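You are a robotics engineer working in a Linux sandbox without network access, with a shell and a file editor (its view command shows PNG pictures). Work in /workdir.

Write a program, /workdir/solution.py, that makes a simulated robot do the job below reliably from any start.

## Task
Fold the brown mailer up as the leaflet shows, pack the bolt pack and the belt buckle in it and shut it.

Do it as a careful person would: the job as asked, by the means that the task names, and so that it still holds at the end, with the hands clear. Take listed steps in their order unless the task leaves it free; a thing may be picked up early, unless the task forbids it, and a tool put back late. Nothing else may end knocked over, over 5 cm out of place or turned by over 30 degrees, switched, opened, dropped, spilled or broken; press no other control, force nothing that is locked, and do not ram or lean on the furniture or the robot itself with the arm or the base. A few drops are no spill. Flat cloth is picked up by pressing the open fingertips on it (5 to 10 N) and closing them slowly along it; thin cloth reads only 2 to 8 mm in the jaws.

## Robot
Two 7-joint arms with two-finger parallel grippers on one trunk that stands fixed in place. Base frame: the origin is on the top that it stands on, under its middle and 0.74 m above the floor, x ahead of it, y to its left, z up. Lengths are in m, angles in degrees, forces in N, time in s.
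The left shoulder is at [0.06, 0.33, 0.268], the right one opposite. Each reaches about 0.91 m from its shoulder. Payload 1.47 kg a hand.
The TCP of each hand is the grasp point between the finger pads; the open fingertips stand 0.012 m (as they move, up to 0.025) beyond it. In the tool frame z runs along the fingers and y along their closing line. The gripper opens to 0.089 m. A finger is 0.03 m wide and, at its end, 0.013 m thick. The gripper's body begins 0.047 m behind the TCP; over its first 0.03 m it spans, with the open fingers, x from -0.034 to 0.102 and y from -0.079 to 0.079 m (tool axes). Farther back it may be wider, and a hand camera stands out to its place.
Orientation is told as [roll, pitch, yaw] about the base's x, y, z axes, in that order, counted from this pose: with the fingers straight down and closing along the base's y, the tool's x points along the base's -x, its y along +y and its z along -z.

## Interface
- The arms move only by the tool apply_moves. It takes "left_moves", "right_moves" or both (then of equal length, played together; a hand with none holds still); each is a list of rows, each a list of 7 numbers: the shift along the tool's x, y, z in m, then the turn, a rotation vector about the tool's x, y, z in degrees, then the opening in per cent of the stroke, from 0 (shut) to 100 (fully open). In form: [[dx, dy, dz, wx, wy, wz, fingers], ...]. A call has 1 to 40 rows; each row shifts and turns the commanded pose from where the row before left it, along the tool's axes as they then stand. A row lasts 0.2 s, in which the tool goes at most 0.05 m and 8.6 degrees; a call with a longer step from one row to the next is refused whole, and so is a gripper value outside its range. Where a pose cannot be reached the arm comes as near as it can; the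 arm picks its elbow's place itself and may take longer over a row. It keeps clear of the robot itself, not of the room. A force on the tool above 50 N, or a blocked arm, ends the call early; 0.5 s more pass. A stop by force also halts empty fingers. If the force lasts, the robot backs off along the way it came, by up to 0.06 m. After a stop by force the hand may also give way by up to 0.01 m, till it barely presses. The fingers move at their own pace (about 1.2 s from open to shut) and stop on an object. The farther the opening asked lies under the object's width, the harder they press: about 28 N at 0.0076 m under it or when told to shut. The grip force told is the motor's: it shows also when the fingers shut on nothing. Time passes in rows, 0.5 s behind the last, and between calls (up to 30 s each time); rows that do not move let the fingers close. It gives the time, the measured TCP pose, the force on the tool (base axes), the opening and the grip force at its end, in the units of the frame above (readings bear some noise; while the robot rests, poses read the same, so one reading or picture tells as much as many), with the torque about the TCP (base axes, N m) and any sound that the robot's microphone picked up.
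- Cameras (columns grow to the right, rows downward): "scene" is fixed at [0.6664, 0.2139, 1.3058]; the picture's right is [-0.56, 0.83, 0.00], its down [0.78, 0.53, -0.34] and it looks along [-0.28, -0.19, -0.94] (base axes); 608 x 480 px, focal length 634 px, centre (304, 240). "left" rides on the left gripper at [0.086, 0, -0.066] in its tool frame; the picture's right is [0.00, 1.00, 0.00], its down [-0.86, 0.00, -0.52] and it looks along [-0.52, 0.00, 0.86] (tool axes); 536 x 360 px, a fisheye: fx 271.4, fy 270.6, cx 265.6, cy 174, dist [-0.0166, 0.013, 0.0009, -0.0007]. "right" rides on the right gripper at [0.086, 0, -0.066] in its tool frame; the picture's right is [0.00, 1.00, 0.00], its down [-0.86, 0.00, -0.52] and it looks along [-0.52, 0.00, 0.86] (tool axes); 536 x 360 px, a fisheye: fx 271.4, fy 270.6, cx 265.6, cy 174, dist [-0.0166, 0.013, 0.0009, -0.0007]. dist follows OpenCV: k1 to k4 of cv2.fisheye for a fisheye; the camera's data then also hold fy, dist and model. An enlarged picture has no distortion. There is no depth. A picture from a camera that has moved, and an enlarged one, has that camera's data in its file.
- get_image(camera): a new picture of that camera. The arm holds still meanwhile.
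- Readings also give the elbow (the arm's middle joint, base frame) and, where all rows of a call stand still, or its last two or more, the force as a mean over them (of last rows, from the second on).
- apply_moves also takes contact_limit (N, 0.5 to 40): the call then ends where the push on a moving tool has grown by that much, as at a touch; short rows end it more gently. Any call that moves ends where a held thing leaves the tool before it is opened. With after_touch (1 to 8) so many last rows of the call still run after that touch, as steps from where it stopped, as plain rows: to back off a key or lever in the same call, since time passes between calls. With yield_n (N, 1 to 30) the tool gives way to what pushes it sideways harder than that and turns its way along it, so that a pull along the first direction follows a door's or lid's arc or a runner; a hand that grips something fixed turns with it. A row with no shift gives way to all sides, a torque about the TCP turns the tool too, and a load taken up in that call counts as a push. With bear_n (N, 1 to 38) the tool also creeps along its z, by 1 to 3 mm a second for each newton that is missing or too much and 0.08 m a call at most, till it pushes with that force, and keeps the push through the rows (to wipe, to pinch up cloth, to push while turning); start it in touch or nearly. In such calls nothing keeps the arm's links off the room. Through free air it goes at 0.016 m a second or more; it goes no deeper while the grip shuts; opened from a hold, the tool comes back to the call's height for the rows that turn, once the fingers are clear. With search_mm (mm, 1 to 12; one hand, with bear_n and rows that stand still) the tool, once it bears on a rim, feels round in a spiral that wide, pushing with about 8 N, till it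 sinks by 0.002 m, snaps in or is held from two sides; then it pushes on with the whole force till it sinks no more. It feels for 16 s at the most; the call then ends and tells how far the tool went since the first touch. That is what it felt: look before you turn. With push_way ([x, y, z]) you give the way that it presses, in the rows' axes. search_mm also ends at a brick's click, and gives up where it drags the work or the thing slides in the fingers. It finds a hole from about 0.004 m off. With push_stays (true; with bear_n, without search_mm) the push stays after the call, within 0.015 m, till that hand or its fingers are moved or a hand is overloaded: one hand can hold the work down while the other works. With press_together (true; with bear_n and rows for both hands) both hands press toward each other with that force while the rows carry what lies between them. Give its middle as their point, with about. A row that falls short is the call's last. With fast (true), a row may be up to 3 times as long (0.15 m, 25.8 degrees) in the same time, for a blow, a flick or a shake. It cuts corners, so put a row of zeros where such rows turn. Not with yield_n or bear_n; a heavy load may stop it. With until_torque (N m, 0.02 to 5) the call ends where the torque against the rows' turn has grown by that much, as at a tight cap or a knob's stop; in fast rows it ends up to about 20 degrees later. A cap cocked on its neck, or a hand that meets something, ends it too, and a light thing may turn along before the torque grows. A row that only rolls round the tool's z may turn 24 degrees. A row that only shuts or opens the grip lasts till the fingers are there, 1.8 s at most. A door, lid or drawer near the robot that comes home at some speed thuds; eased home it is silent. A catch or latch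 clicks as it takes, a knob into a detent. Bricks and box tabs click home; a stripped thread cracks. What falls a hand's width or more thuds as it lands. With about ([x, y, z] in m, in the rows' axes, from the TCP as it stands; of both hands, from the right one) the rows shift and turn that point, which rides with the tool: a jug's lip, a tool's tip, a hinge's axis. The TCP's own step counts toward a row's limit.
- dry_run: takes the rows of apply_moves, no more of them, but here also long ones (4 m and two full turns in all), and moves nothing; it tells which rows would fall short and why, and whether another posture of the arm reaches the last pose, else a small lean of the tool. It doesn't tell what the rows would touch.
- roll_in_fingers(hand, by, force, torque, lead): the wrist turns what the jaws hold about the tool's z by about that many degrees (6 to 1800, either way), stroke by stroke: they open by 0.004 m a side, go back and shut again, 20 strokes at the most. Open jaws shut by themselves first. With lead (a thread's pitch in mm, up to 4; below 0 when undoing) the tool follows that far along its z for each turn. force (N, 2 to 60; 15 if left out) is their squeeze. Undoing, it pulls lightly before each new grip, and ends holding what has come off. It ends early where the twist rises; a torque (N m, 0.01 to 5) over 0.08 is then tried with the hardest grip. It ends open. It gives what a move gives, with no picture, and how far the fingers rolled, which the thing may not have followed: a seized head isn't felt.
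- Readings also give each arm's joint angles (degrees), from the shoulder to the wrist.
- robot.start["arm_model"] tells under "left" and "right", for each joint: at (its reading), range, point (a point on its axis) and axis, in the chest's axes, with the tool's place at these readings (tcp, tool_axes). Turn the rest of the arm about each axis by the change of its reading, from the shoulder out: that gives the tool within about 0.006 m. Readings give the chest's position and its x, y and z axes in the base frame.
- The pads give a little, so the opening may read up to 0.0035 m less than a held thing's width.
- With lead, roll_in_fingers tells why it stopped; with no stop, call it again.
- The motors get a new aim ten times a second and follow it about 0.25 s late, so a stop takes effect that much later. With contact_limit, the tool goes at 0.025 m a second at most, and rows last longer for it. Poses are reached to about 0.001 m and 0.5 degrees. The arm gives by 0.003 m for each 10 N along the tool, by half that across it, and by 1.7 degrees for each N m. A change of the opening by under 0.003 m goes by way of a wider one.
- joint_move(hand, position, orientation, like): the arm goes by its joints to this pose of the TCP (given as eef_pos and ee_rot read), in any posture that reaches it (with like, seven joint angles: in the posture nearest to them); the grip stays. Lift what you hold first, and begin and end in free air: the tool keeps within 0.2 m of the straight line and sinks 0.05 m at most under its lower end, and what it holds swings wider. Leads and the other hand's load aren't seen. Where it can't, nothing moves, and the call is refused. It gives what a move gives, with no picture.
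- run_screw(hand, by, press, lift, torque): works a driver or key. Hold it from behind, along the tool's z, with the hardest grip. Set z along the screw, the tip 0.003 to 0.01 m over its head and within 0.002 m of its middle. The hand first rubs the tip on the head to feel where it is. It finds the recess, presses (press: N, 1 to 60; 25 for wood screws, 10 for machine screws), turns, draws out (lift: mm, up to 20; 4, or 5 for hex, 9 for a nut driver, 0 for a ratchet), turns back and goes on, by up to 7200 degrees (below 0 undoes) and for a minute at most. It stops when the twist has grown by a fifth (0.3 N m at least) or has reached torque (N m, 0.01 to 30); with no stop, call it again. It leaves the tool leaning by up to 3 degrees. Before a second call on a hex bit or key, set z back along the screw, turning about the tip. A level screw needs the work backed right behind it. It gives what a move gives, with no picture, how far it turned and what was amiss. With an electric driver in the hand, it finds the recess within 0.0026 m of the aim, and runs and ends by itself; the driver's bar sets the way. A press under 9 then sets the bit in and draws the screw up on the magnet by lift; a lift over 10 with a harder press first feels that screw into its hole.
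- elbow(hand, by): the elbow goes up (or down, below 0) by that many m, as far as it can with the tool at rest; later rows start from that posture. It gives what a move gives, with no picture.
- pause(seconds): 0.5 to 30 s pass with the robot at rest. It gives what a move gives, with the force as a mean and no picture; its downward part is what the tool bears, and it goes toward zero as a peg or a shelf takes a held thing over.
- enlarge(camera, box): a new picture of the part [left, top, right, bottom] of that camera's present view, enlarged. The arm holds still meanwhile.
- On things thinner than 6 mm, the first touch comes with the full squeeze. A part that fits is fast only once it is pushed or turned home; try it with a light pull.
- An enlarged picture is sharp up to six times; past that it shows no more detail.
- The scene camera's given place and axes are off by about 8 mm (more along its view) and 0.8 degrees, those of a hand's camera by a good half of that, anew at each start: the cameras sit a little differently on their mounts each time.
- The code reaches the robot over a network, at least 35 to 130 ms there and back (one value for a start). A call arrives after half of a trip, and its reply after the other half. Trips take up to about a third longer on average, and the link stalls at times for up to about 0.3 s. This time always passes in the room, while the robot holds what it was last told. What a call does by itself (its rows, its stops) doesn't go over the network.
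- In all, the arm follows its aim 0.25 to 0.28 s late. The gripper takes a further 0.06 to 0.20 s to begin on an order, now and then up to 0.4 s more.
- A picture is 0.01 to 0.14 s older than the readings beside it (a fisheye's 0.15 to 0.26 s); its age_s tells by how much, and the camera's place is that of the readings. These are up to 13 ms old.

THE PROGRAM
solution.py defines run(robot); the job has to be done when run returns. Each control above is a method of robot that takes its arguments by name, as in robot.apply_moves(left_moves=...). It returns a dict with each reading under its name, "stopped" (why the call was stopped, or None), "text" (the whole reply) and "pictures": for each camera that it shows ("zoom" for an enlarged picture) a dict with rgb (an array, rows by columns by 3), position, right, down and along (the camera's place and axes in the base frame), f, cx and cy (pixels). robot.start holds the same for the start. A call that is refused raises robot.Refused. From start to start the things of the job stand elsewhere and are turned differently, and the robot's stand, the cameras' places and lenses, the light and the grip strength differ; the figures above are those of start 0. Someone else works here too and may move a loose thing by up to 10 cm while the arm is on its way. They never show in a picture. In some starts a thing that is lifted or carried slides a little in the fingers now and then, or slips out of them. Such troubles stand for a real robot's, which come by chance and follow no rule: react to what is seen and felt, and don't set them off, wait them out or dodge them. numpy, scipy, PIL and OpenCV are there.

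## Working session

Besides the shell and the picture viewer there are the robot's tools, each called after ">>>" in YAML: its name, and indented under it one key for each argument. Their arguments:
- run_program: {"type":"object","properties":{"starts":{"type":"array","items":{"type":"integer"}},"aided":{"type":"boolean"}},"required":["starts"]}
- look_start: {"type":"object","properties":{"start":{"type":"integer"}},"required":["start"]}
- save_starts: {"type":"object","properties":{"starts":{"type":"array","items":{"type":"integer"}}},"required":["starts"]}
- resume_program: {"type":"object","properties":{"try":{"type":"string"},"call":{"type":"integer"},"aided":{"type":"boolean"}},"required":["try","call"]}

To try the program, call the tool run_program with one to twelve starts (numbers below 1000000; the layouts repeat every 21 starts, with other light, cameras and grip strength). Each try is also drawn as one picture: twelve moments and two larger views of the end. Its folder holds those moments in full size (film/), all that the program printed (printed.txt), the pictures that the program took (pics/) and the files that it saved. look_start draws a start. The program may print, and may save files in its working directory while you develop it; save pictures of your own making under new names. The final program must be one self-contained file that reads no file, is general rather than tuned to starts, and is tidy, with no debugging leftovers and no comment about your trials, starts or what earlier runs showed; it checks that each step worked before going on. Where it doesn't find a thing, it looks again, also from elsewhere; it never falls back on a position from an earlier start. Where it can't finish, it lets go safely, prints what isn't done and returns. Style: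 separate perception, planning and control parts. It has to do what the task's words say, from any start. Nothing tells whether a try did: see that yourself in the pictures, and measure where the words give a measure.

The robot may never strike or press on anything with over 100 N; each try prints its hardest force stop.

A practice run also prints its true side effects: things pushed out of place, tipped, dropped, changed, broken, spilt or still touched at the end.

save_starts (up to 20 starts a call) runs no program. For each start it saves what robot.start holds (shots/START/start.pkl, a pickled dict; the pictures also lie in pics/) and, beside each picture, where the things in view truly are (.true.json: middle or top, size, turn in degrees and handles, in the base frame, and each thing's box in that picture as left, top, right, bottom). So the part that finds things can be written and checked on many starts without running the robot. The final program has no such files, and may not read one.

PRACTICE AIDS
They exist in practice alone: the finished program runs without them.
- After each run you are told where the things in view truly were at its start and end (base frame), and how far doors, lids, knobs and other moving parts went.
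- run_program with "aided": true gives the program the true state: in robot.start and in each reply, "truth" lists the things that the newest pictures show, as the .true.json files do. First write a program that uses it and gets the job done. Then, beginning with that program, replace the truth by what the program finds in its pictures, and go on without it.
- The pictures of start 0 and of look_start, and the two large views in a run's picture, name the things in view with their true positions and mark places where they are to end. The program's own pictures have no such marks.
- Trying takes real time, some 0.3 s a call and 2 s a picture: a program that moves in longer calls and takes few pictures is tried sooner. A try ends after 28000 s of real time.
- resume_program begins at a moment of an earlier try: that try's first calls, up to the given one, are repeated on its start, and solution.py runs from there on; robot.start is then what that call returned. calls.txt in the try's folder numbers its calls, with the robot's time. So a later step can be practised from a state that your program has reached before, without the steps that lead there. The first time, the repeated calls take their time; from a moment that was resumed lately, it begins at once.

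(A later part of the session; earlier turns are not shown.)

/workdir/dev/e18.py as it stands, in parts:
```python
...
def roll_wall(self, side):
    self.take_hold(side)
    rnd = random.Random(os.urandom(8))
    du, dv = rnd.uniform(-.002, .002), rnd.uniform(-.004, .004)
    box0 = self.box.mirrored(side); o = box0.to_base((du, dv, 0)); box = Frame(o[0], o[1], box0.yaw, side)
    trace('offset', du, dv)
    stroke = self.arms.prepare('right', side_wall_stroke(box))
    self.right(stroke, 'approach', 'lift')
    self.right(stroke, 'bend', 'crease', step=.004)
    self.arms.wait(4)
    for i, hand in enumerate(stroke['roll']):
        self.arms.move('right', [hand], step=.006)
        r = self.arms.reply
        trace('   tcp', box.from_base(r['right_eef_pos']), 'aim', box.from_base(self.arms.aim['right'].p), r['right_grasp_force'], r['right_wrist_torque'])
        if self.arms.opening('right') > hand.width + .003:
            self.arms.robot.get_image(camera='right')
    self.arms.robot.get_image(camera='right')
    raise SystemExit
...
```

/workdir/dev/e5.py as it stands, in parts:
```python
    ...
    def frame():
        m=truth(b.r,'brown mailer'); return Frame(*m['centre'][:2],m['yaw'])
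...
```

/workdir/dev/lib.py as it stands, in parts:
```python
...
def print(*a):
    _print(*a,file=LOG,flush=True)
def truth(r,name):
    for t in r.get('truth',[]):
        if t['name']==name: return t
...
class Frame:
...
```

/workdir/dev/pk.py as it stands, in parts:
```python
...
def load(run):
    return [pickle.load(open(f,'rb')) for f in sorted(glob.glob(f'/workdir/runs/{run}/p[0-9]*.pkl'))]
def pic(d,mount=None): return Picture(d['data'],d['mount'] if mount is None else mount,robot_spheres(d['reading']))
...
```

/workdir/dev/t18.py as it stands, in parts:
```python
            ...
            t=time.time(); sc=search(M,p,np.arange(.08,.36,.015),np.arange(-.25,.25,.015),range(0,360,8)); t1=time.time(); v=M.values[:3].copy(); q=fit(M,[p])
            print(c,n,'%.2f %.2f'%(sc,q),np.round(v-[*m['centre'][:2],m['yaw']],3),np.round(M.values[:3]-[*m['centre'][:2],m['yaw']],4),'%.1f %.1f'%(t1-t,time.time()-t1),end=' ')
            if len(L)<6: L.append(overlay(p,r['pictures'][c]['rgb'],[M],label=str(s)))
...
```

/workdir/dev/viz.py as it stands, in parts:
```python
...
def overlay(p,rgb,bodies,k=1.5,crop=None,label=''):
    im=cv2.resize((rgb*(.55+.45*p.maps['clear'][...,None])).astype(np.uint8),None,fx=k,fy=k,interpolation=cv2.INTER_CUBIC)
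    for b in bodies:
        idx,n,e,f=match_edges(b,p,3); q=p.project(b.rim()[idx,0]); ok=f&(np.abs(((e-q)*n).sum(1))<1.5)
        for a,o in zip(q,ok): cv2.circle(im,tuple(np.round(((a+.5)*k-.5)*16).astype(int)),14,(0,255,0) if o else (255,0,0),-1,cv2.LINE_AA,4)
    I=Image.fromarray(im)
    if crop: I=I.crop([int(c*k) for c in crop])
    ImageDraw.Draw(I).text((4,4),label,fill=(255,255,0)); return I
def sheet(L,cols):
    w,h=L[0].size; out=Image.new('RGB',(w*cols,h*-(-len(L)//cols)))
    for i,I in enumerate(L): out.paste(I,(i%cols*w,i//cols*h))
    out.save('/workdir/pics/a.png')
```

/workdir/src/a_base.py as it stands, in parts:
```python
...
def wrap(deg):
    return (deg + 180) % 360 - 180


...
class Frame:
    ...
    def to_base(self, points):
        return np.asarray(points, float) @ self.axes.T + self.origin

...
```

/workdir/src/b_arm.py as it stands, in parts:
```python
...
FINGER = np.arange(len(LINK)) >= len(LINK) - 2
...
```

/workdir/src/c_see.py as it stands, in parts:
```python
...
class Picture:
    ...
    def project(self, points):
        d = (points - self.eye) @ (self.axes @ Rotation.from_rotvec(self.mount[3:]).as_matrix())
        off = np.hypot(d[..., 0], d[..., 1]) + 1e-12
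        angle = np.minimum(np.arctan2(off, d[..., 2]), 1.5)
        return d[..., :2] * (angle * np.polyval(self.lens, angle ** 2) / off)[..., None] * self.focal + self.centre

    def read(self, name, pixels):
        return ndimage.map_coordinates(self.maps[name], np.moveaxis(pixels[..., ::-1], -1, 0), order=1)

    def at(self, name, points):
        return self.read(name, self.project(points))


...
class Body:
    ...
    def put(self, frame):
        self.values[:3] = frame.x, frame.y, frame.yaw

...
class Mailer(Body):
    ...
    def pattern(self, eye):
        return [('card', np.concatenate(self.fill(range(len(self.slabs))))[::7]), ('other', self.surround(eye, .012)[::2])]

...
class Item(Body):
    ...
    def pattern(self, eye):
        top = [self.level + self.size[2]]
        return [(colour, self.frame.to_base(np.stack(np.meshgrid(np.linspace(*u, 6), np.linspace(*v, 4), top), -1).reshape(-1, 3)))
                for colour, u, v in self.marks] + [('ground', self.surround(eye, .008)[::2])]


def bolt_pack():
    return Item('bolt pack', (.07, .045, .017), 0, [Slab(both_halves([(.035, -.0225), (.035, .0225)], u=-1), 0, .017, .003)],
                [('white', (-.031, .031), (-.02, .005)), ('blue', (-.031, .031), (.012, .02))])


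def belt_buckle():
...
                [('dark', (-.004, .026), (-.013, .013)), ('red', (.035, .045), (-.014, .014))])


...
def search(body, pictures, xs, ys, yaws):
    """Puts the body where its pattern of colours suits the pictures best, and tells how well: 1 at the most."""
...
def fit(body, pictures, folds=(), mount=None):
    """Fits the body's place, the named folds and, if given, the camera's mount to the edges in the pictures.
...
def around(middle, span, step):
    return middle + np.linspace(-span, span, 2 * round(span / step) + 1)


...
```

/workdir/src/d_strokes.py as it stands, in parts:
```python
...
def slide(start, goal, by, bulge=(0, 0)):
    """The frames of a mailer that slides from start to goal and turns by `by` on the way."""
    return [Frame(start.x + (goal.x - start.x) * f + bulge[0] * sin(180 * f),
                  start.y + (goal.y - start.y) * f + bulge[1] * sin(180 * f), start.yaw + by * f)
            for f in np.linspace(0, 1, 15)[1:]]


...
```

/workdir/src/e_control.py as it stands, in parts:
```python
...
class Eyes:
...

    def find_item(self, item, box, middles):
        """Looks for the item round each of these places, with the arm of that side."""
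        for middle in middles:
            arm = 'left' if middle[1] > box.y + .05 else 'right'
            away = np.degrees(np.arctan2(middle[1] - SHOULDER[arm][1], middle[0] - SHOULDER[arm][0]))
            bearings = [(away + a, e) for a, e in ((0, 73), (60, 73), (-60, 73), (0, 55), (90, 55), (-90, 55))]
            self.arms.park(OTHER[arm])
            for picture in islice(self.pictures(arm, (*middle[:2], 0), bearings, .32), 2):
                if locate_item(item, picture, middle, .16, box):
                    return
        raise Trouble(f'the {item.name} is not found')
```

View /workdir/pics/a.png

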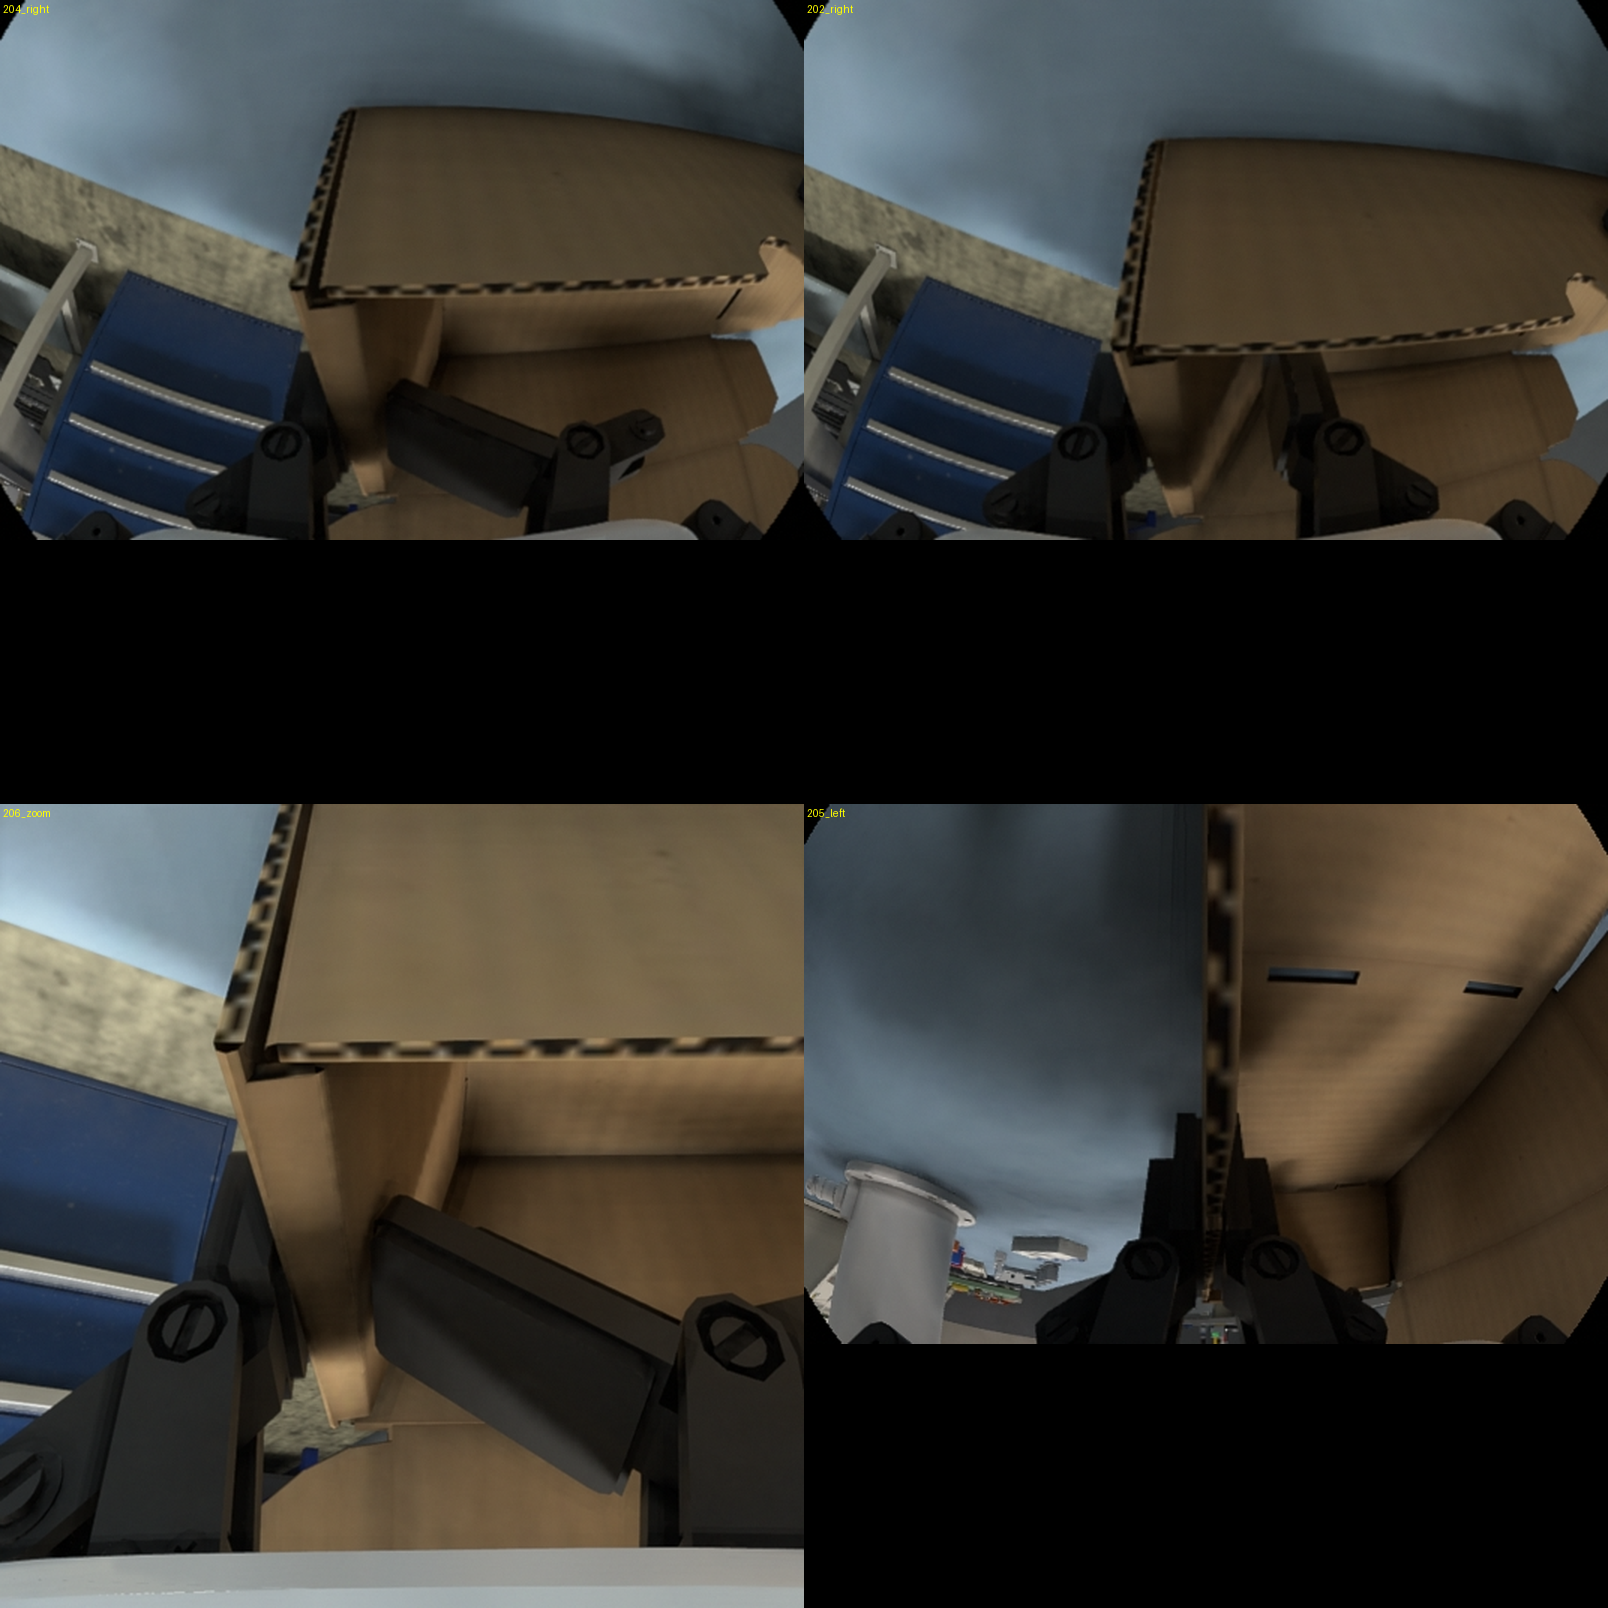

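```bash
cd /workdir
cat src/c_see.py; cat dev/pk.py dev/t42.py
```

```text
# ====================================================================== perception: pictures

class Picture:
    """A picture of a hand camera, read as maps of colours: 1 for yes, -1 for no, 0 where the robot hides the view.

    `mount` is the camera's own error (shift and turn in its axes), which all its pictures share."""

    def __init__(self, data, mount, robot_spheres):
        self.place, self.mount = np.array(data['position'], float), mount
        self.axes = Rotation.from_matrix(np.array([data['right'], data['down'], data['along']]).T).as_matrix()
        self.focal, self.centre = np.array([data['f'], data['fy']]), np.array([data['cx'], data['cy']])
        self.lens = [*data['dist'][::-1], 1]
        smooth = cv2.GaussianBlur(data['rgb'].astype(np.float32), (0, 0), .8) + 8
        self.maps = {'clear': self.unhidden(smooth, *robot_spheres)}
        # Colours are told relative to the light blue table, which takes out the camera's cast and exposure.
        colour = np.log(np.dstack([smooth[..., [0, 2]] / smooth[..., 1:2], smooth.mean(2)]))
        table = np.stack(np.meshgrid(np.arange(.02, .31, .004), np.arange(-.5, .39, .004), [0.]), -1).reshape(-1, 3)
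        pixels = self.project(table)
        column, row = pixels[self.read('clear', pixels) > .99].astype(int).T
        if len(row) < 500:
            raise NoWay('the table is not in view')
        coolness = colour[row, column] @ (-1, 1, 0)
        bluish = colour[row, column][coolness > np.percentile(coolness, 92) - .1]
        reddish, blue, light = (colour - np.median(bluish, 0)).transpose(2, 0, 1)
        warmth = (reddish - blue) / 2
        is_table = np.minimum((.08 - np.hypot(reddish, blue) / 1.41) / .04, (light + .85) / .2)
        is_card = np.minimum((.1 - np.abs(warmth - .395)) / .03, (light + 1.9) / .2)
        maps = dict(table=is_table, card=is_card, ground=np.maximum(is_table, is_card), red=(reddish - .65) / .1,
                    blue=(-.08 - warmth) / .04, dark=np.minimum((-.6 - light) / .2, (.28 - warmth) / .03),
                    white=np.minimum((.08 - np.abs(warmth - .14)) / .03, (light + .7) / .2))
        self.maps.update({name: np.clip(value, -1, 1) * self.maps['clear'] for name, value in maps.items()})
        self.maps.update(warmth=np.clip(warmth, 0, .42) / .2, thing=-self.maps['ground'], other=-self.maps['card'])

    def unhidden(self, image, centres, radii):
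        rows, columns = image.shape[:2]
        off = (np.dstack(np.meshgrid(np.arange(1.5, columns, 4), np.arange(1.5, rows, 4))) - self.centre) / self.focal
        angle = np.linalg.norm(off, axis=2, keepdims=True)
        rays = np.dstack([off * np.sinc(angle / np.pi), np.cos(angle)]) @ self.axes.T
        reach = np.linalg.norm(centres - self.place, axis=1)
        far = reach > radii + .025
        hidden = (rays @ (centres - self.place)[far].T > np.sqrt(reach[far] ** 2 - radii[far] ** 2)).any(2)
        clear = cv2.resize((~hidden).astype(np.uint8), (columns, rows), interpolation=cv2.INTER_NEAREST)
        return cv2.erode(clear * (angle.repeat(4, 0).repeat(4, 1)[:rows, :columns, 0] < 1.08), np.ones((5, 5)),
                         borderValue=0).astype(np.float32)

    @property
    def eye(self):
        return self.place + self.axes @ self.mount[:3]

    def project(self, points):
        d = (points - self.eye) @ (self.axes @ Rotation.from_rotvec(self.mount[3:]).as_matrix())
        off = np.hypot(d[..., 0], d[..., 1]) + 1e-12
        angle = np.minimum(np.arctan2(off, d[..., 2]), 1.5)
        return d[..., :2] * (angle * np.polyval(self.lens, angle ** 2) / off)[..., None] * self.focal + self.centre

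    def read(self, name, pixels):
        return ndimage.map_coordinates(self.maps[name], np.moveaxis(pixels[..., ::-1], -1, 0), order=1)

    def at(self, name, points):
        return self.read(name, self.project(points))


# ====================================================================== perception: shapes

class Slab:
    """A convex prism with sample points: `fill` on its middle plane and `rim` (point, tangent, outward) on its edges."""

    def __init__(self, outline, low, high, pitch):
        corners = np.array(outline, float)
        corners = corners[cv2.convexHull(corners.astype(np.float32), returnPoints=False)[:, 0]]
        self.bounds = np.r_[corners.min(0), low], np.r_[corners.max(0), high]
        self.normals, self.offsets, rim = [UP, -UP], [high, -low], []
        for a, b in zip(corners, np.roll(corners, -1, 0)):
            along = unit(np.r_[b - a, 0])
            out, n = np.cross(along, UP), int(np.linalg.norm(b - a) / pitch + .7)
            self.normals.append(out)
            self.offsets.append(out[:2] @ a)
            rim += [(np.r_[a + (b - a) * (i + .5) / n, z], along, out + up * UP)
                    for i in range(n) for z, up in ((low, -1), (high, 1))]
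            rim += [(np.r_[p, z], UP, out + way * along) for p, way in ((a, -1), (b, 1))
                    for z in np.arange(low + pitch, high - pitch / 2, 2 * pitch)]
        self.normals, self.offsets, self.rim = np.array(self.normals), np.array(self.offsets), np.array(rim)
        grid = np.stack(np.meshgrid(*(np.arange(a + pitch / 2, b, 1.6 * pitch) for a, b in zip(corners.min(0), corners.max(0))),
                                    [(low + high) / 2]), -1).reshape(-1, 3)
        self.fill = grid[(grid @ self.normals.T < self.offsets).all(1)]

    def crossed(self, eye, points):
        """Which lines of sight pass through the slab."""
        with np.errstate(divide='ignore', invalid='ignore'):
            rate = (points - eye) @ self.normals.T
            depth = (self.offsets - self.normals @ eye) / rate
        return np.where(rate < 0, depth, 0).max(1) < np.where(rate >= 0, depth, np.inf).min(1)


class Body:
    """Slabs that are placed by `values`: x, y, yaw and whatever else moves."""

    @property
    def frame(self):
        return Frame(*self.values[:3])

    def put(self, frame):
        self.values[:3] = frame.x, frame.y, frame.yaw

    def rim(self):
        return np.concatenate([slab.rim @ R.T + np.outer((1, 0, 0), t) for slab, (R, t) in zip(self.slabs, self.placements())])

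    def covers(self, eye, points, but=()):
        return np.any([slab.crossed((eye - t) @ R, (points - t) @ R)
                       for i, (slab, (R, t)) in enumerate(zip(self.slabs, self.placements())) if i not in but], 0)

    def surround(self, eye, gap):
        """Points just outside of the body's silhouette."""
        rim = self.rim()[::3]
        points = rim[:, 0] + gap * rim[:, 2]
        return points[~self.covers(eye, points) & ~self.covers(eye, rim[:, 0] + .0003 * rim[:, 2])]


class Mailer(Body):
    name, contrast, inside, outside = 'mailer', 'warmth', 'card', 'other'
    slabs = [Slab(panel[3], -CARD / 2, CARD / 2, .006) for panel in PANELS.values()]
    keys = list(PANELS)

    def __init__(self):
        self.values, self.fixed = np.zeros(3 + len(PANELS)), set()

    def fix(self, angles):
        """Notes folds that are locked at these angles."""
        self.fixed |= set(angles)
        for key, angle in angles.items():
            self[key] = angle

    def slot(self, key):
        return 3 + self.keys.index(key)

    def __getitem__(self, key):
        return float(self.values[self.slot(key)])

    def __setitem__(self, key, angle):
        self.values[self.slot(key)] = angle

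    def placements(self):
        placed = {None: (self.frame.axes, self.frame.origin + CARD / 2 * UP)}
        creases = np.array([(*panel[2], 0) for panel in PANELS.values()]) * np.radians(self.values[3:, None])
        for (key, (parent, point, _, _)), fold in zip(PANELS.items(), Rotation.from_rotvec(creases).as_matrix()):
            (R, t), point = placed[parent], np.array([*point, 0])
            placed[key] = R @ fold, t + R @ (point - fold @ point)
        return list(placed.values())[1:]

    def fill(self, indices):
        placed = self.placements()
        return [self.slabs[i].fill @ placed[i][0].T + placed[i][1] for i in indices]

    def pattern(self, eye):
        return [('card', np.concatenate(self.fill(range(len(self.slabs))))[::7]), ('other', self.surround(eye, .012)[::2])]

    def branch(self, key):
        """The indices of a panel and of all that hang on it."""
        return [self.keys.index(key)] + [i for child, panel in PANELS.items() if panel[0] == key for i in self.branch(child)]


class Item(Body):
    """A thing to be packed. It is gripped across its width at `grip` along its length."""
    contrast, inside, outside = 'thing', 'thing', 'ground'

    def __init__(self, name, size, grip, slabs, marks):
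        self.name, self.size, self.grip, self.slabs, self.marks = name, size, grip, slabs, marks
        self.values, self.level = np.zeros(3), 0.

    def placements(self):
        return [(self.frame.axes, self.frame.origin + self.level * UP)] * len(self.slabs)

    def pattern(self, eye):
        top = [self.level + self.size[2]]
        return [(colour, self.frame.to_base(np.stack(np.meshgrid(np.linspace(*u, 6), np.linspace(*v, 4), top), -1).reshape(-1, 3)))
                for colour, u, v in self.marks] + [('ground', self.surround(eye, .008)[::2])]


def bolt_pack():
    return Item('bolt pack', (.07, .045, .017), 0, [Slab(both_halves([(.035, -.0225), (.035, .0225)], u=-1), 0, .017, .003)],
                [('white', (-.031, .031), (-.02, .005)), ('blue', (-.031, .031), (.012, .02))])


def belt_buckle():
    body = both_halves([(-.011, .014), (.011, .022), (.045, .0225), (.0505, .0175)], v=-1)
    tongue = both_halves([(-.0502, .004), (-.047, .0095), (-.04, .0125), (-.011, .0125)], v=-1)
    return Item('belt buckle', (.098, .046, .022), .025, [Slab(body, .001, .02, .003), Slab(tongue, .009, .012, .003)],
                [('dark', (-.004, .026), (-.013, .013)), ('red', (.035, .045), (-.014, .014))])


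# ====================================================================== perception: finding and fitting

def search(body, pictures, xs, ys, yaws):
    """Puts the body where its pattern of colours suits the pictures best, and tells how well: 1 at the most."""
    body.values[:2] = np.mean(xs), np.mean(ys)
    places = np.stack(np.meshgrid(xs, ys, [0.]), -1).reshape(-1, 1, 3)
    best = (-np.inf,)
    for yaw in yaws:
        body.values[2] = yaw
        score = np.mean([picture.at(colour, points - body.frame.origin + places).mean(1)
                         for picture in pictures for colour, points in body.pattern(picture.eye)], 0)
        best = max(best, (score.max(), *places[score.argmax(), 0, :2], yaw))
    body.values[:3] = best[1:]
    return best[0]


def swing_to_fit(mailer, picture, key):
    """Turns one fold to where its panels cover the most of the card that no other panel explains."""
    expected, branch, scores = mailer[key], mailer.branch(key), {}
    for angle in expected + np.arange(-120, 121, 6):
        if (-70 if key == 'lid' else -6) <= angle <= 135:
            mailer[key] = angle
            parts, placed = mailer.fill(branch), mailer.placements()
            points = np.concatenate(parts)
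            facing = np.concatenate([np.abs((p - picture.eye) @ placed[i][0][:, 2]) / np.linalg.norm(p - picture.eye, axis=1)
                                     for i, p in zip(branch, parts)])
            alone = ~mailer.covers(picture.eye, points, branch)
            scores[angle] = (facing * alone) @ picture.at('card', points) - .03 * abs(angle - expected)
    mailer[key] = max(scores, key=scores.get)


def match_edges(body, picture, reach):
    """For the rim points on the silhouette: their indices, their normals, the nearest edges in the picture, and which have one."""
    point, along, out = body.rim().transpose(1, 0, 2)
    index = np.flatnonzero(~body.covers(picture.eye, point + .0002 * out) & (picture.at('clear', point) > .99))
    aside = np.cross(along[index], point[index] - picture.eye)
    aside *= np.sign((aside * out[index]).sum(1, keepdims=True)) / np.linalg.norm(aside, axis=1, keepdims=True)
    wide = ~body.covers(picture.eye, point[index] + .006 * aside)
    index, aside = index[wide], aside[wide]
    here = picture.project(point[index])
    normal = (picture.project(point[index] + .001 * along[index]) - here) @ [[0, 1], [-1, 0]]
    normal *= np.sign(((picture.project(point[index] + .001 * aside) - here) * normal).sum(1, keepdims=True))
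    normal /= np.linalg.norm(normal, axis=1, keepdims=True) + 1e-12
    steps = np.arange(-reach, reach + .1, .5)

    def profile(name, shift):
        return picture.read(name, here[:, None] + (steps + shift)[:, None] * normal[:, None])
    drop = profile(body.contrast, -1.5) - profile(body.contrast, 1.5)
    drop *= (profile(body.inside, -3) > 0) & (profile(body.outside, 3) > 0)
    peak = (drop / (1 + (steps / reach) ** 2)).argmax(1)
    weight = np.clip(drop - .6 * drop[np.arange(len(peak)), peak, None], 0, None) * (np.abs(steps - steps[peak, None]) < 2.6)
    offset = weight @ steps / (weight.sum(1) + 1e-9)
    return index, normal, here + offset[:, None] * normal, drop.max(1) > .2


def fit(body, pictures, folds=(), mount=None):
    """Fits the body's place, the named folds and, if given, the camera's mount to the edges in the pictures.

    Tells which share of the silhouette is borne out in the worst picture; 0 if the place stays uncertain."""
    unknowns = [(body.values, i, spread) for i, spread in enumerate((.02, .02, 10))]
    unknowns += [(body.values, body.slot(key), 4) for key in folds]
    unknowns += [(mount, i, .003 if i < 3 else .005) for i in range(6) if mount is not None]
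    moved = np.zeros(len(unknowns))

    def misses():
        points = body.rim()[:, 0]
        return [((edge - picture.project(points[index])) * normal).sum(1) + 99 * ~found
                for picture, (index, normal, edge, found) in zip(pictures, matches)]
    for reach in (16, 12, 8, 5, 4, 3, 3):
        matches = [match_edges(body, picture, reach) for picture in pictures]
        miss, slopes = np.concatenate(misses()), []
        for values, i, spread in unknowns:
            values[i] += spread / 100
            slopes.append(100 * (miss - np.concatenate(misses())))
            values[i] -= spread / 100
        J, step = np.array(slopes).T, np.zeros(len(unknowns))
        for _ in range(6):
            weight = (miss < 50) / (1 + ((miss - J @ step) / (reach / 4)) ** 2) ** 2
            firmness = J.T * weight @ J + np.eye(len(unknowns))
            step = np.linalg.solve(firmness, J.T * weight @ miss - moved)
        moved += step
        for (values, i, spread), change in zip(unknowns, step):
            values[i] += spread * change
    if (np.sqrt(np.diag(np.linalg.inv(firmness))[:3]) > (.05, .05, .12)).any():
        return 0.
    return min((np.abs(miss) < 1.5).sum() / max(len(miss), 50) for miss in misses())


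def around(middle, span, step):
    return middle + np.linspace(-span, span, 2 * round(span / step) + 1)


def locate_mailer(mailer, picture, folds):
    """Finds the mailer near where it is expected, with the named folds at any angle. Tells whether it has."""
    expected = mailer.values.copy()
    loose = [key for key in PANELS if key in folds or mailer[key] and key not in mailer.fixed]
    for span in (0, .13):
        if span:
            search(mailer, [picture], around(expected[0], span, .013), around(expected[1], span, .013), around(expected[2], 48, 6))
        fit(mailer, [picture], loose)
        for key in folds:
            swing_to_fit(mailer, picture, key)
        if fit(mailer, [picture], loose) > .6:
            return True
        mailer.values[:] = expected
    return False


def locate_item(item, picture, middle, span, box):
    """Finds the item within `span` of `middle`, on the table or in the box. Tells whether it has."""
    expected = item.values.copy()
    score = search(item, [picture], around(middle[0], span, .007), around(middle[1], span, .007), range(0, 360, 12))
    item.level = CARD * bool((np.abs(box.from_base(item.frame.origin)[:2]) < (.09, HALF_DEPTH)).all())
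    if score > .35 and fit(item, [picture]) > .55:
        return True
    item.values[:] = expected
    return False


def table_edge(pictures, axis, others):
    """Where the table ends along the base's x or y, from lines of samples at `others` on the other axis."""
    steps = np.arange(.2, .7, .001)
    points = np.zeros((len(steps), len(others), 3))
    points[..., axis], points[..., 1 - axis] = steps[:, None], others
    drops = np.zeros(len(steps))
    for picture in pictures:
        if picture.eye[axis] < .3:
            table, clear = picture.at('table', points), picture.at('clear', points) > .99
            drops[6:-6] += ((table[:-12] - table[12:]) * (clear[:-12] & clear[12:])).sum(1)
    if drops.max() < .2 * len(others):
        raise Trouble("the table's edge is not found")
    near = np.abs(steps - steps[drops.argmax()]) < .012
    return float(np.average(steps[near], weights=np.clip(drops[near] - drops.max() / 2, 0, None)))
exec(open('/workdir/dev/off.py').read()); exec(open('/workdir/dev/viz.py').read())
def load(run):
    return [pickle.load(open(f,'rb')) for f in sorted(glob.glob(f'/workdir/runs/{run}/p[0-9]*.pkl'))]
def pic(d,mount=None): return Picture(d['data'],d['mount'] if mount is None else mount,robot_spheres(d['reading']))
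def fine_pose(things):
    """Mailer pose from the pivots and centres that ride with the floor (flat panels only)."""
    K={'front wall':((0,-.0565),(0,-.0879)),'back wall':((0,.0565),(0,.0879))}
    for s,n in((1,'right'),(-1,'left')): K.update({n+' outer wall':((s*.0933,0),(s*.1248,0)),n+' wall top':(None,(s*.1596,0)),n+' inner wall':(None,(s*.1945,0))})
    A=[];B=[]
    for t in things:
        n=t['name'].replace('brown mailer ','')
        if t['name']=='brown mailer': A.append((0,0)); B.append(t['centre'][:2])
        if n in K:
            if K[n][0]: A.append(K[n][0]); B.append(t['pivot'][:2])
            if abs(t['now'])<2 and t['centre'][2]<.004: A.append(K[n][1]); B.append(t['centre'][:2])
    if len(A)<3: return np.full(3,np.nan)
    A=np.array(A)@[1,1j]; B=np.array(B)@[1,1j]; z=((B-B.mean())*(A-A.mean()).conj()).sum(); z/=abs(z); c=B.mean()-z*A.mean()
    return np.array([c.real,c.imag,np.degrees(np.angle(z))])
def err(v,T): e=v[:3]-T; return np.array([*(e[:2]*1000),wrap(e[2])]).round(2)
exec(open('/workdir/dev/pk.py').read())
L=[]
for run,ks in (('044_start9',(35,36,39,45,51,59)),('044_start0',(34,35,40))):
    D=load(run)
    for k in ks:
        d=D[k-1]; p=pic(d); it=belt_buckle(); t=truth(d,'belt buckle'); it.put(Frame(*t['centre'][:2],t['yaw']))
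        c=p.project(it.frame.to_base((0,0,.01))); r=np.abs(p.project(it.rim()[:,0])-c).max()+12
        I=overlay(p,d['data']['rgb'],[it],k=4,crop=(c[0]-r,c[1]-r,c[0]+r,c[1]+r),label=f'{run[4:]} p{k}').resize((420,420)); L.append(I)
sheet(L,3)
```

```bash
cd /workdir && export OMP_NUM_THREADS=1 OPENBLAS_NUM_THREADS=1 && cat dev/viz.py dev/off.py && cat > dev/t45.py <<'EOF'
exec(open('/workdir/dev/pk.py').read())
L=[]
for run in ('048_start14','048_start9','048_start17','048_start3','048_start5'):
    D=load(run)
    for k,d in enumerate(D):
        if 'carry' not in d['who']: continue
        try: p=pic(d); note='ok'
        except NoWay as e: p=None; note=str(e)
        for name,it in (('belt buckle',belt_buckle()),('bolt pack',bolt_pack())):
            t=truth(d,name)
            if not t or np.linalg.norm(np.subtract(t['centre'][:2],d['reading'][d['arm']+'_eef_pos'][:2]))>.06: continue
            s=None
            if p:
                s=search(it,[p],around(t['centre'][0],.03,.007),around(t['centre'][1],.03,.007),range(0,360,12))
                q=fit(it,[p])
                print(run,k+1,name,note,'%.2f %.2f'%(s,q),(it.values[:2]-t['centre'][:2]).round(4),round(wrap(it.values[2]-t['yaw']),1))
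            else: print(run,k+1,name,note)
            if run=='048_start14' and name=='belt buckle' and len(L)<1: L.append(Image.fromarray(d['data']['rgb']))
sheet(L,1)
EOF
python dev/t45.py
```

```text
from PIL import Image,ImageDraw
def overlay(p,rgb,bodies,k=1.5,crop=None,label=''):
    im=cv2.resize((rgb*(.55+.45*p.maps['clear'][...,None])).astype(np.uint8),None,fx=k,fy=k,interpolation=cv2.INTER_CUBIC)
    for b in bodies:
        idx,n,e,f=match_edges(b,p,3); q=p.project(b.rim()[idx,0]); ok=f&(np.abs(((e-q)*n).sum(1))<1.5)
        for a,o in zip(q,ok): cv2.circle(im,tuple(np.round(((a+.5)*k-.5)*16).astype(int)),14,(0,255,0) if o else (255,0,0),-1,cv2.LINE_AA,4)
    I=Image.fromarray(im)
    if crop: I=I.crop([int(c*k) for c in crop])
    ImageDraw.Draw(I).text((4,4),label,fill=(255,255,0)); return I
def sheet(L,cols):
    w,h=L[0].size; out=Image.new('RGB',(w*cols,h*-(-len(L)//cols)))
    for i,I in enumerate(L): out.paste(I,(i%cols*w,i//cols*h))
    out.save('/workdir/pics/a.png')
# offline helpers
import sys,pickle,json,glob,os
os.chdir('/tmp')
for f in sorted(glob.glob('/workdir/src/[a-f]_*.py'))+['/workdir/dev/dbg.py']: exec(compile(open(f).read(),f,'exec'))
trace=print
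CORNER={0:(.37,.49),1:(.32,.39),3:(.32,.39),6:(.32,.39),5:(.37,.39),10:(.37,.39),**{k:(.37,.44) for k in(2,4,7,8,18)},**{k:(.37,.49) for k in(13,15,16)},**{k:(.37,.54) for k in(9,11,12,14,17,19,20)}}
def start(s):
    r=pickle.load(open(f'/workdir/shots/{s}/start.pkl','rb')); T={}
    for f in glob.glob(f'/workdir/shots/{s}/pics/*.true.json')+glob.glob(f'/workdir/shots/{(s+21)%42}/pics/*.true.json'):
        for t in json.load(open(f))['things']: T.setdefault(t['name'],t)
    r['truth']=list(T.values()); return r
def why(room,arm,path,now,other):
    b=best_postures(room,arm,[path],now,other,AT_WORK)
    if not b:
        seeds=np.random.default_rng(0).uniform(JOINT_LOW,JOINT_HIGH,(100,7))
        print('unreachable at',[i for i,h in enumerate(path) if not solve(arm,h,seeds,40)[1].any()],'of',len(path)); return
    for c,p,q in b[:1]:
        T=follow(arm,q,path)[0][:,0]; C=spheres(arm,T); out={}
        for i,box in enumerate(room.fixed): out['fix%d'%i]=np.where(LINK>=2,box_gap(C,*box)-RADIUS,1)
        near=(LINK>=3)&(LINK<7); out['table']=np.where(near,box_gap(C,*room.table)-RADIUS,1)
        out['handtable']=np.where((LINK==7)&~FINGER,box_gap(C,(-1,-2,-.04),(room.front,room.end,-.008))-RADIUS,1)
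        for i,(n,ax,o,box) in enumerate(room.work): out['work%d'%i]=np.where(near,box_gap((C-o)@ax,*box)-RADIUS,1)
        d=lambda a,ra,b,rb:(np.linalg.norm(a[:,:,None]-b[:,None],axis=-1)-ra[:,None]-rb).min(2)
        out['self']=np.where(LINK>=5,d(C,RADIUS,C[:,LINK<=2],RADIUS[LINK<=2]),1); m=(LINK==3)|(LINK==4); out['self2']=np.where(LINK==7,d(C,RADIUS,C[:,m],RADIUS[m]),1)
        if other is not None: out['other']=np.where(LINK>=2,d(C,RADIUS,spheres(OTHER[arm],other),RADIUS),1)
        print('  why %.3f'%c,np.round(T[0]),np.round(T[-1]),'J6min %.0f J4 %.0f-%.0f lim %.0f'%(np.abs(T[:,5]).min(),T[:,3].min(),T[:,3].max(),np.minimum(T-JOINT_LOW,JOINT_HIGH-T).min()),' '.join('%s=%.3f@%d/%d:s%d'%(k,v.min(),v.min(1).argmin(),len(T),v.min(0).argmin()-len(LINK_SPHERES)) for k,v in out.items() if v.min()<.025))
WHY=False
_prep=Arms.prepare
def prep(s,arm,path,*a,**k):
    try: return _prep(s,arm,path,*a,**k)
    except Trouble:
        if WHY: why(s.room,arm,sum(path.values(),[]),s.joints(arm),s.joints(OTHER[arm]))
        raise
Arms.prepare=prep
048_start14 34 bolt pack ok 0.73 0.89 [-0.0009 -0.001 ] -0.5
048_start14 38 belt buckle ok 0.27 0.83 [ 0.0009 -0.0005] 0.5
048_start14 41 belt buckle ok 0.31 0.79 [ 0.0003 -0.0033] 0.0
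048_start14 44 belt buckle ok 0.35 0.85 [ 0.0006 -0.0035] -0.0
048_start9 37 bolt pack ok 0.74 0.97 [ 0.001  -0.0005] -0.4
048_start9 41 belt buckle ok 0.38 0.92 [ 0.0015 -0.0024] -0.2
048_start9 44 belt buckle ok 0.41 0.88 [ 0.0014 -0.0031] -0.2
048_start17 35 bolt pack ok 0.68 0.98 [-0.0023  0.    ] 0.1
048_start17 39 belt buckle ok 0.87 0.95 [-0.0028  0.0005] 0.0
048_start17 42 belt buckle ok 0.86 0.92 [-0.0021 -0.0003] 0.2
048_start3 36 bolt pack ok 0.60 0.94 [-0.0006  0.0001] 0.6
048_start5 35 bolt pack ok 0.68 0.89 [ 0.001  -0.0005] 0.7
048_start5 39 belt buckle ok 0.67 0.75 [0.0025 0.0012] 0.8
048_start5 42 belt buckle ok 0.92 0.93 [-0.0016  0.0017] 0.2
```

```bash
cd /workdir && export OMP_NUM_THREADS=1 OPENBLAS_NUM_THREADS=1 && cat > dev/t46.py <<'EOF'
exec(open('/workdir/dev/pk.py').read())
L=[]
for run,k in (('048_start14',38),('048_start9',41),('048_start5',39),('048_start17',39)):
    d=load(run)[k-1]; p=pic(d); it=belt_buckle(); t=truth(d,'belt buckle'); it.put(Frame(*t['centre'][:2],t['yaw']))
    print(run,[(c,round(float(p.at(c,pts).mean()),2),round(float(p.at('clear',pts).mean()),2)) for c,pts in it.pattern(p.eye)])
    L.append(overlay(p,d['data']['rgb'],[it],k=1.2,label=run))
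sheet(L,2)
EOF
python dev/t46.py
```

```text
048_start14 [('dark', -0.53, 1.0), ('red', 0.74, 1.0), ('ground', 0.75, 0.79)]
048_start9 [('dark', -0.16, 1.0), ('red', 0.77, 1.0), ('ground', 0.81, 0.88)]
048_start5 [('dark', 0.79, 1.0), ('red', 0.71, 1.0), ('ground', 0.88, 0.89)]
048_start17 [('dark', 1.0, 1.0), ('red', 0.93, 1.0), ('ground', 0.77, 0.8)]
```

View /workdir/pics/a.png

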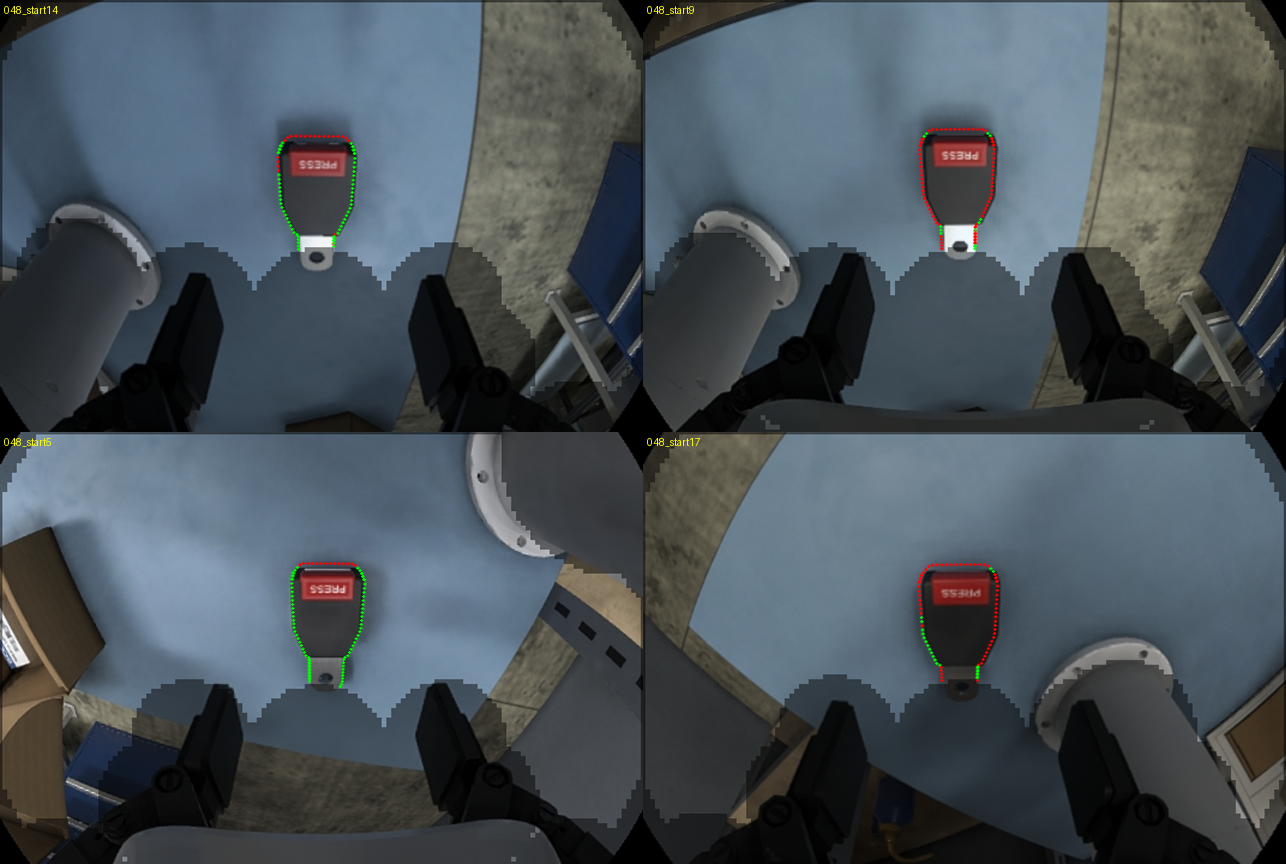

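```bash
cd /workdir && export OMP_NUM_THREADS=1 OPENBLAS_NUM_THREADS=1 && python - <<'EOF'
import re
s=open('/workdir/src/c_see.py').read()
s=s.replace("""        maps = dict(table=is_table, card=is_card, ground=np.maximum(is_table, is_card), red=(reddish - .65) / .1,
                    blue=(-.08 - warmth) / .04, dark=np.minimum((-.6 - light) / .2, (.28 - warmth) / .03),
""","""        maps = dict(table=is_table, card=is_card, ground=np.maximum(is_table, is_card), red=(reddish - .65) / .1,
                    blue=(-.08 - warmth) / .04, dark=np.min([-is_table, -light / .2, (.28 - warmth) / .03], 0),
""")
open('/workdir/src/c_see.py','w').write(s)
EOF
cat > dev/t47.py <<'EOF'
exec(open('/workdir/dev/pk.py').read())
R={}
for run in sorted(glob.glob('/workdir/runs/04[48]_*')):
    run=run.split('/')[-1]
    for k,d in enumerate(load(run)):
        if 'carry' not in d['who'] and 'find_item' not in d['who']: continue
        try: p=pic(d)
        except NoWay: continue
        for name,it in (('belt buckle',belt_buckle()),('bolt pack',bolt_pack())):
            t=truth(d,name)
            if not t or np.linalg.norm(np.subtract(t['centre'],p.eye))>.38 or t['tilt']: continue
            it.put(Frame(*t['centre'][:2],t['yaw'])); it.level=.003*(t['centre'][2]>it.size[2]/2+.0015)
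            P=it.pattern(p.eye)
            if min(p.at('clear',pts).mean() for c,pts in P[:2])<.9: continue
            fit(it,[p]); P=it.pattern(p.eye)
            R.setdefault((name,it.level),[]).append([p.at(c,pts).mean() for c,pts in P]+[fit(it,[p])])
            if np.mean(R[name,it.level][-1][:3])<.55: print(run,k+1,name,np.round(R[name,it.level][-1],2))
for n,v in R.items(): print(n,len(v)); print(np.percentile(v,[0,10,50],axis=0).round(2))
EOF
python dev/t47.py
```

```text
044_start0 33 bolt pack [ 1.   -0.62  1.    0.65]
044_start3 11 bolt pack [ 0.92 -0.66  0.85  0.61]
048_start0 36 bolt pack [ 0.98 -0.37  1.    0.67]
048_start0 40 bolt pack [ 1.   -0.67  0.87  0.87]
048_start3 11 bolt pack [ 0.87 -0.68  0.86  0.63]
048_start3 38 bolt pack [ 1.   -0.66  1.    0.68]
048_start5 37 bolt pack [ 1.   -0.54  1.    0.7 ]
048_start5 42 bolt pack [ 0.58 -0.97  0.93  0.  ]
048_start5 44 bolt pack [ 1.   -0.55  0.95  0.97]
048_start9 46 bolt pack [ 0.99 -0.1   0.62  0.89]
('bolt pack', 0.0) 26
[[ 0.87 -0.68  0.84  0.61]
 [ 0.96 -0.06  0.89  0.81]
 [ 1.    0.09  1.    0.89]]
('belt buckle', 0.0) 62
[[0.99 0.31 0.75 0.75]
 [1.   0.47 0.83 0.85]
 [1.   0.88 0.97 0.91]]
('bolt pack', 0.003) 12
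[[ 0.58 -0.97  0.62  0.  ]
 [ 0.98 -0.67  0.87  0.58]
 [ 1.   -0.46  1.    0.67]]
('belt buckle', 0.003) 3
[[1.   0.82 0.85 0.82]
 [1.   0.82 0.85 0.83]
 [1.   0.86 0.88 0.85]]
```

```bash
cd /workdir && export OMP_NUM_THREADS=1 OPENBLAS_NUM_THREADS=1 && cat > dev/t48.py <<'EOF'
exec(open('/workdir/dev/pk.py').read())
L=[]
for run,k in (('048_start14',34),('048_start3',11),('048_start0',40),('048_start5',37),('048_start5',42),('048_start9',37),('048_start3',38),('048_start0',36)):
    d=load(run)[k-1]; p=pic(d); it=bolt_pack(); t=truth(d,'bolt pack'); it.put(Frame(*t['centre'][:2],t['yaw'])); it.level=.003*(t['centre'][2]>.01)
    g=np.stack(np.meshgrid(np.linspace(-.05,.05,300),np.linspace(.035,-.035,210),[it.level+.017]),-1)[:,:,0]
    px=p.project(it.frame.to_base(g)).astype(np.float32)
    rgb=cv2.remap(d['data']['rgb'],px[...,0],px[...,1],cv2.INTER_LINEAR)
    b=(p.read('blue',px)*127+128).astype(np.uint8); w=(p.read('white',px)*127+128).astype(np.uint8); th=(p.read('thing',px)*127+128).astype(np.uint8)
    I=Image.fromarray(np.vstack([rgb,np.dstack([w,th//2,b])])); ImageDraw.Draw(I).text((2,2),f'{run} {k}',fill=(255,255,0)); L.append(I)
    print(run,k,rgb[40:70,100:200].reshape(-1,3).mean(0).round(),rgb[120:160,100:200].reshape(-1,3).mean(0).round())
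sheet(L,4)
EOF
python dev/t48.py
```

```text
048_start14 34 [ 74.  89. 119.] [100. 104. 108.]
048_start3 11 [137. 138. 163.] [196. 178. 170.]
048_start0 40 [114. 130. 162.] [168. 171. 172.]
048_start5 37 [106. 121. 155.] [164. 165. 167.]
048_start5 42 [129. 140. 169.] [199. 200. 202.]
048_start9 37 [ 83.  97. 122.] [133. 135. 134.]
048_start3 38 [115. 116. 140.] [193. 174. 167.]
048_start0 36 [105. 122. 154.] [161. 164. 165.]
```

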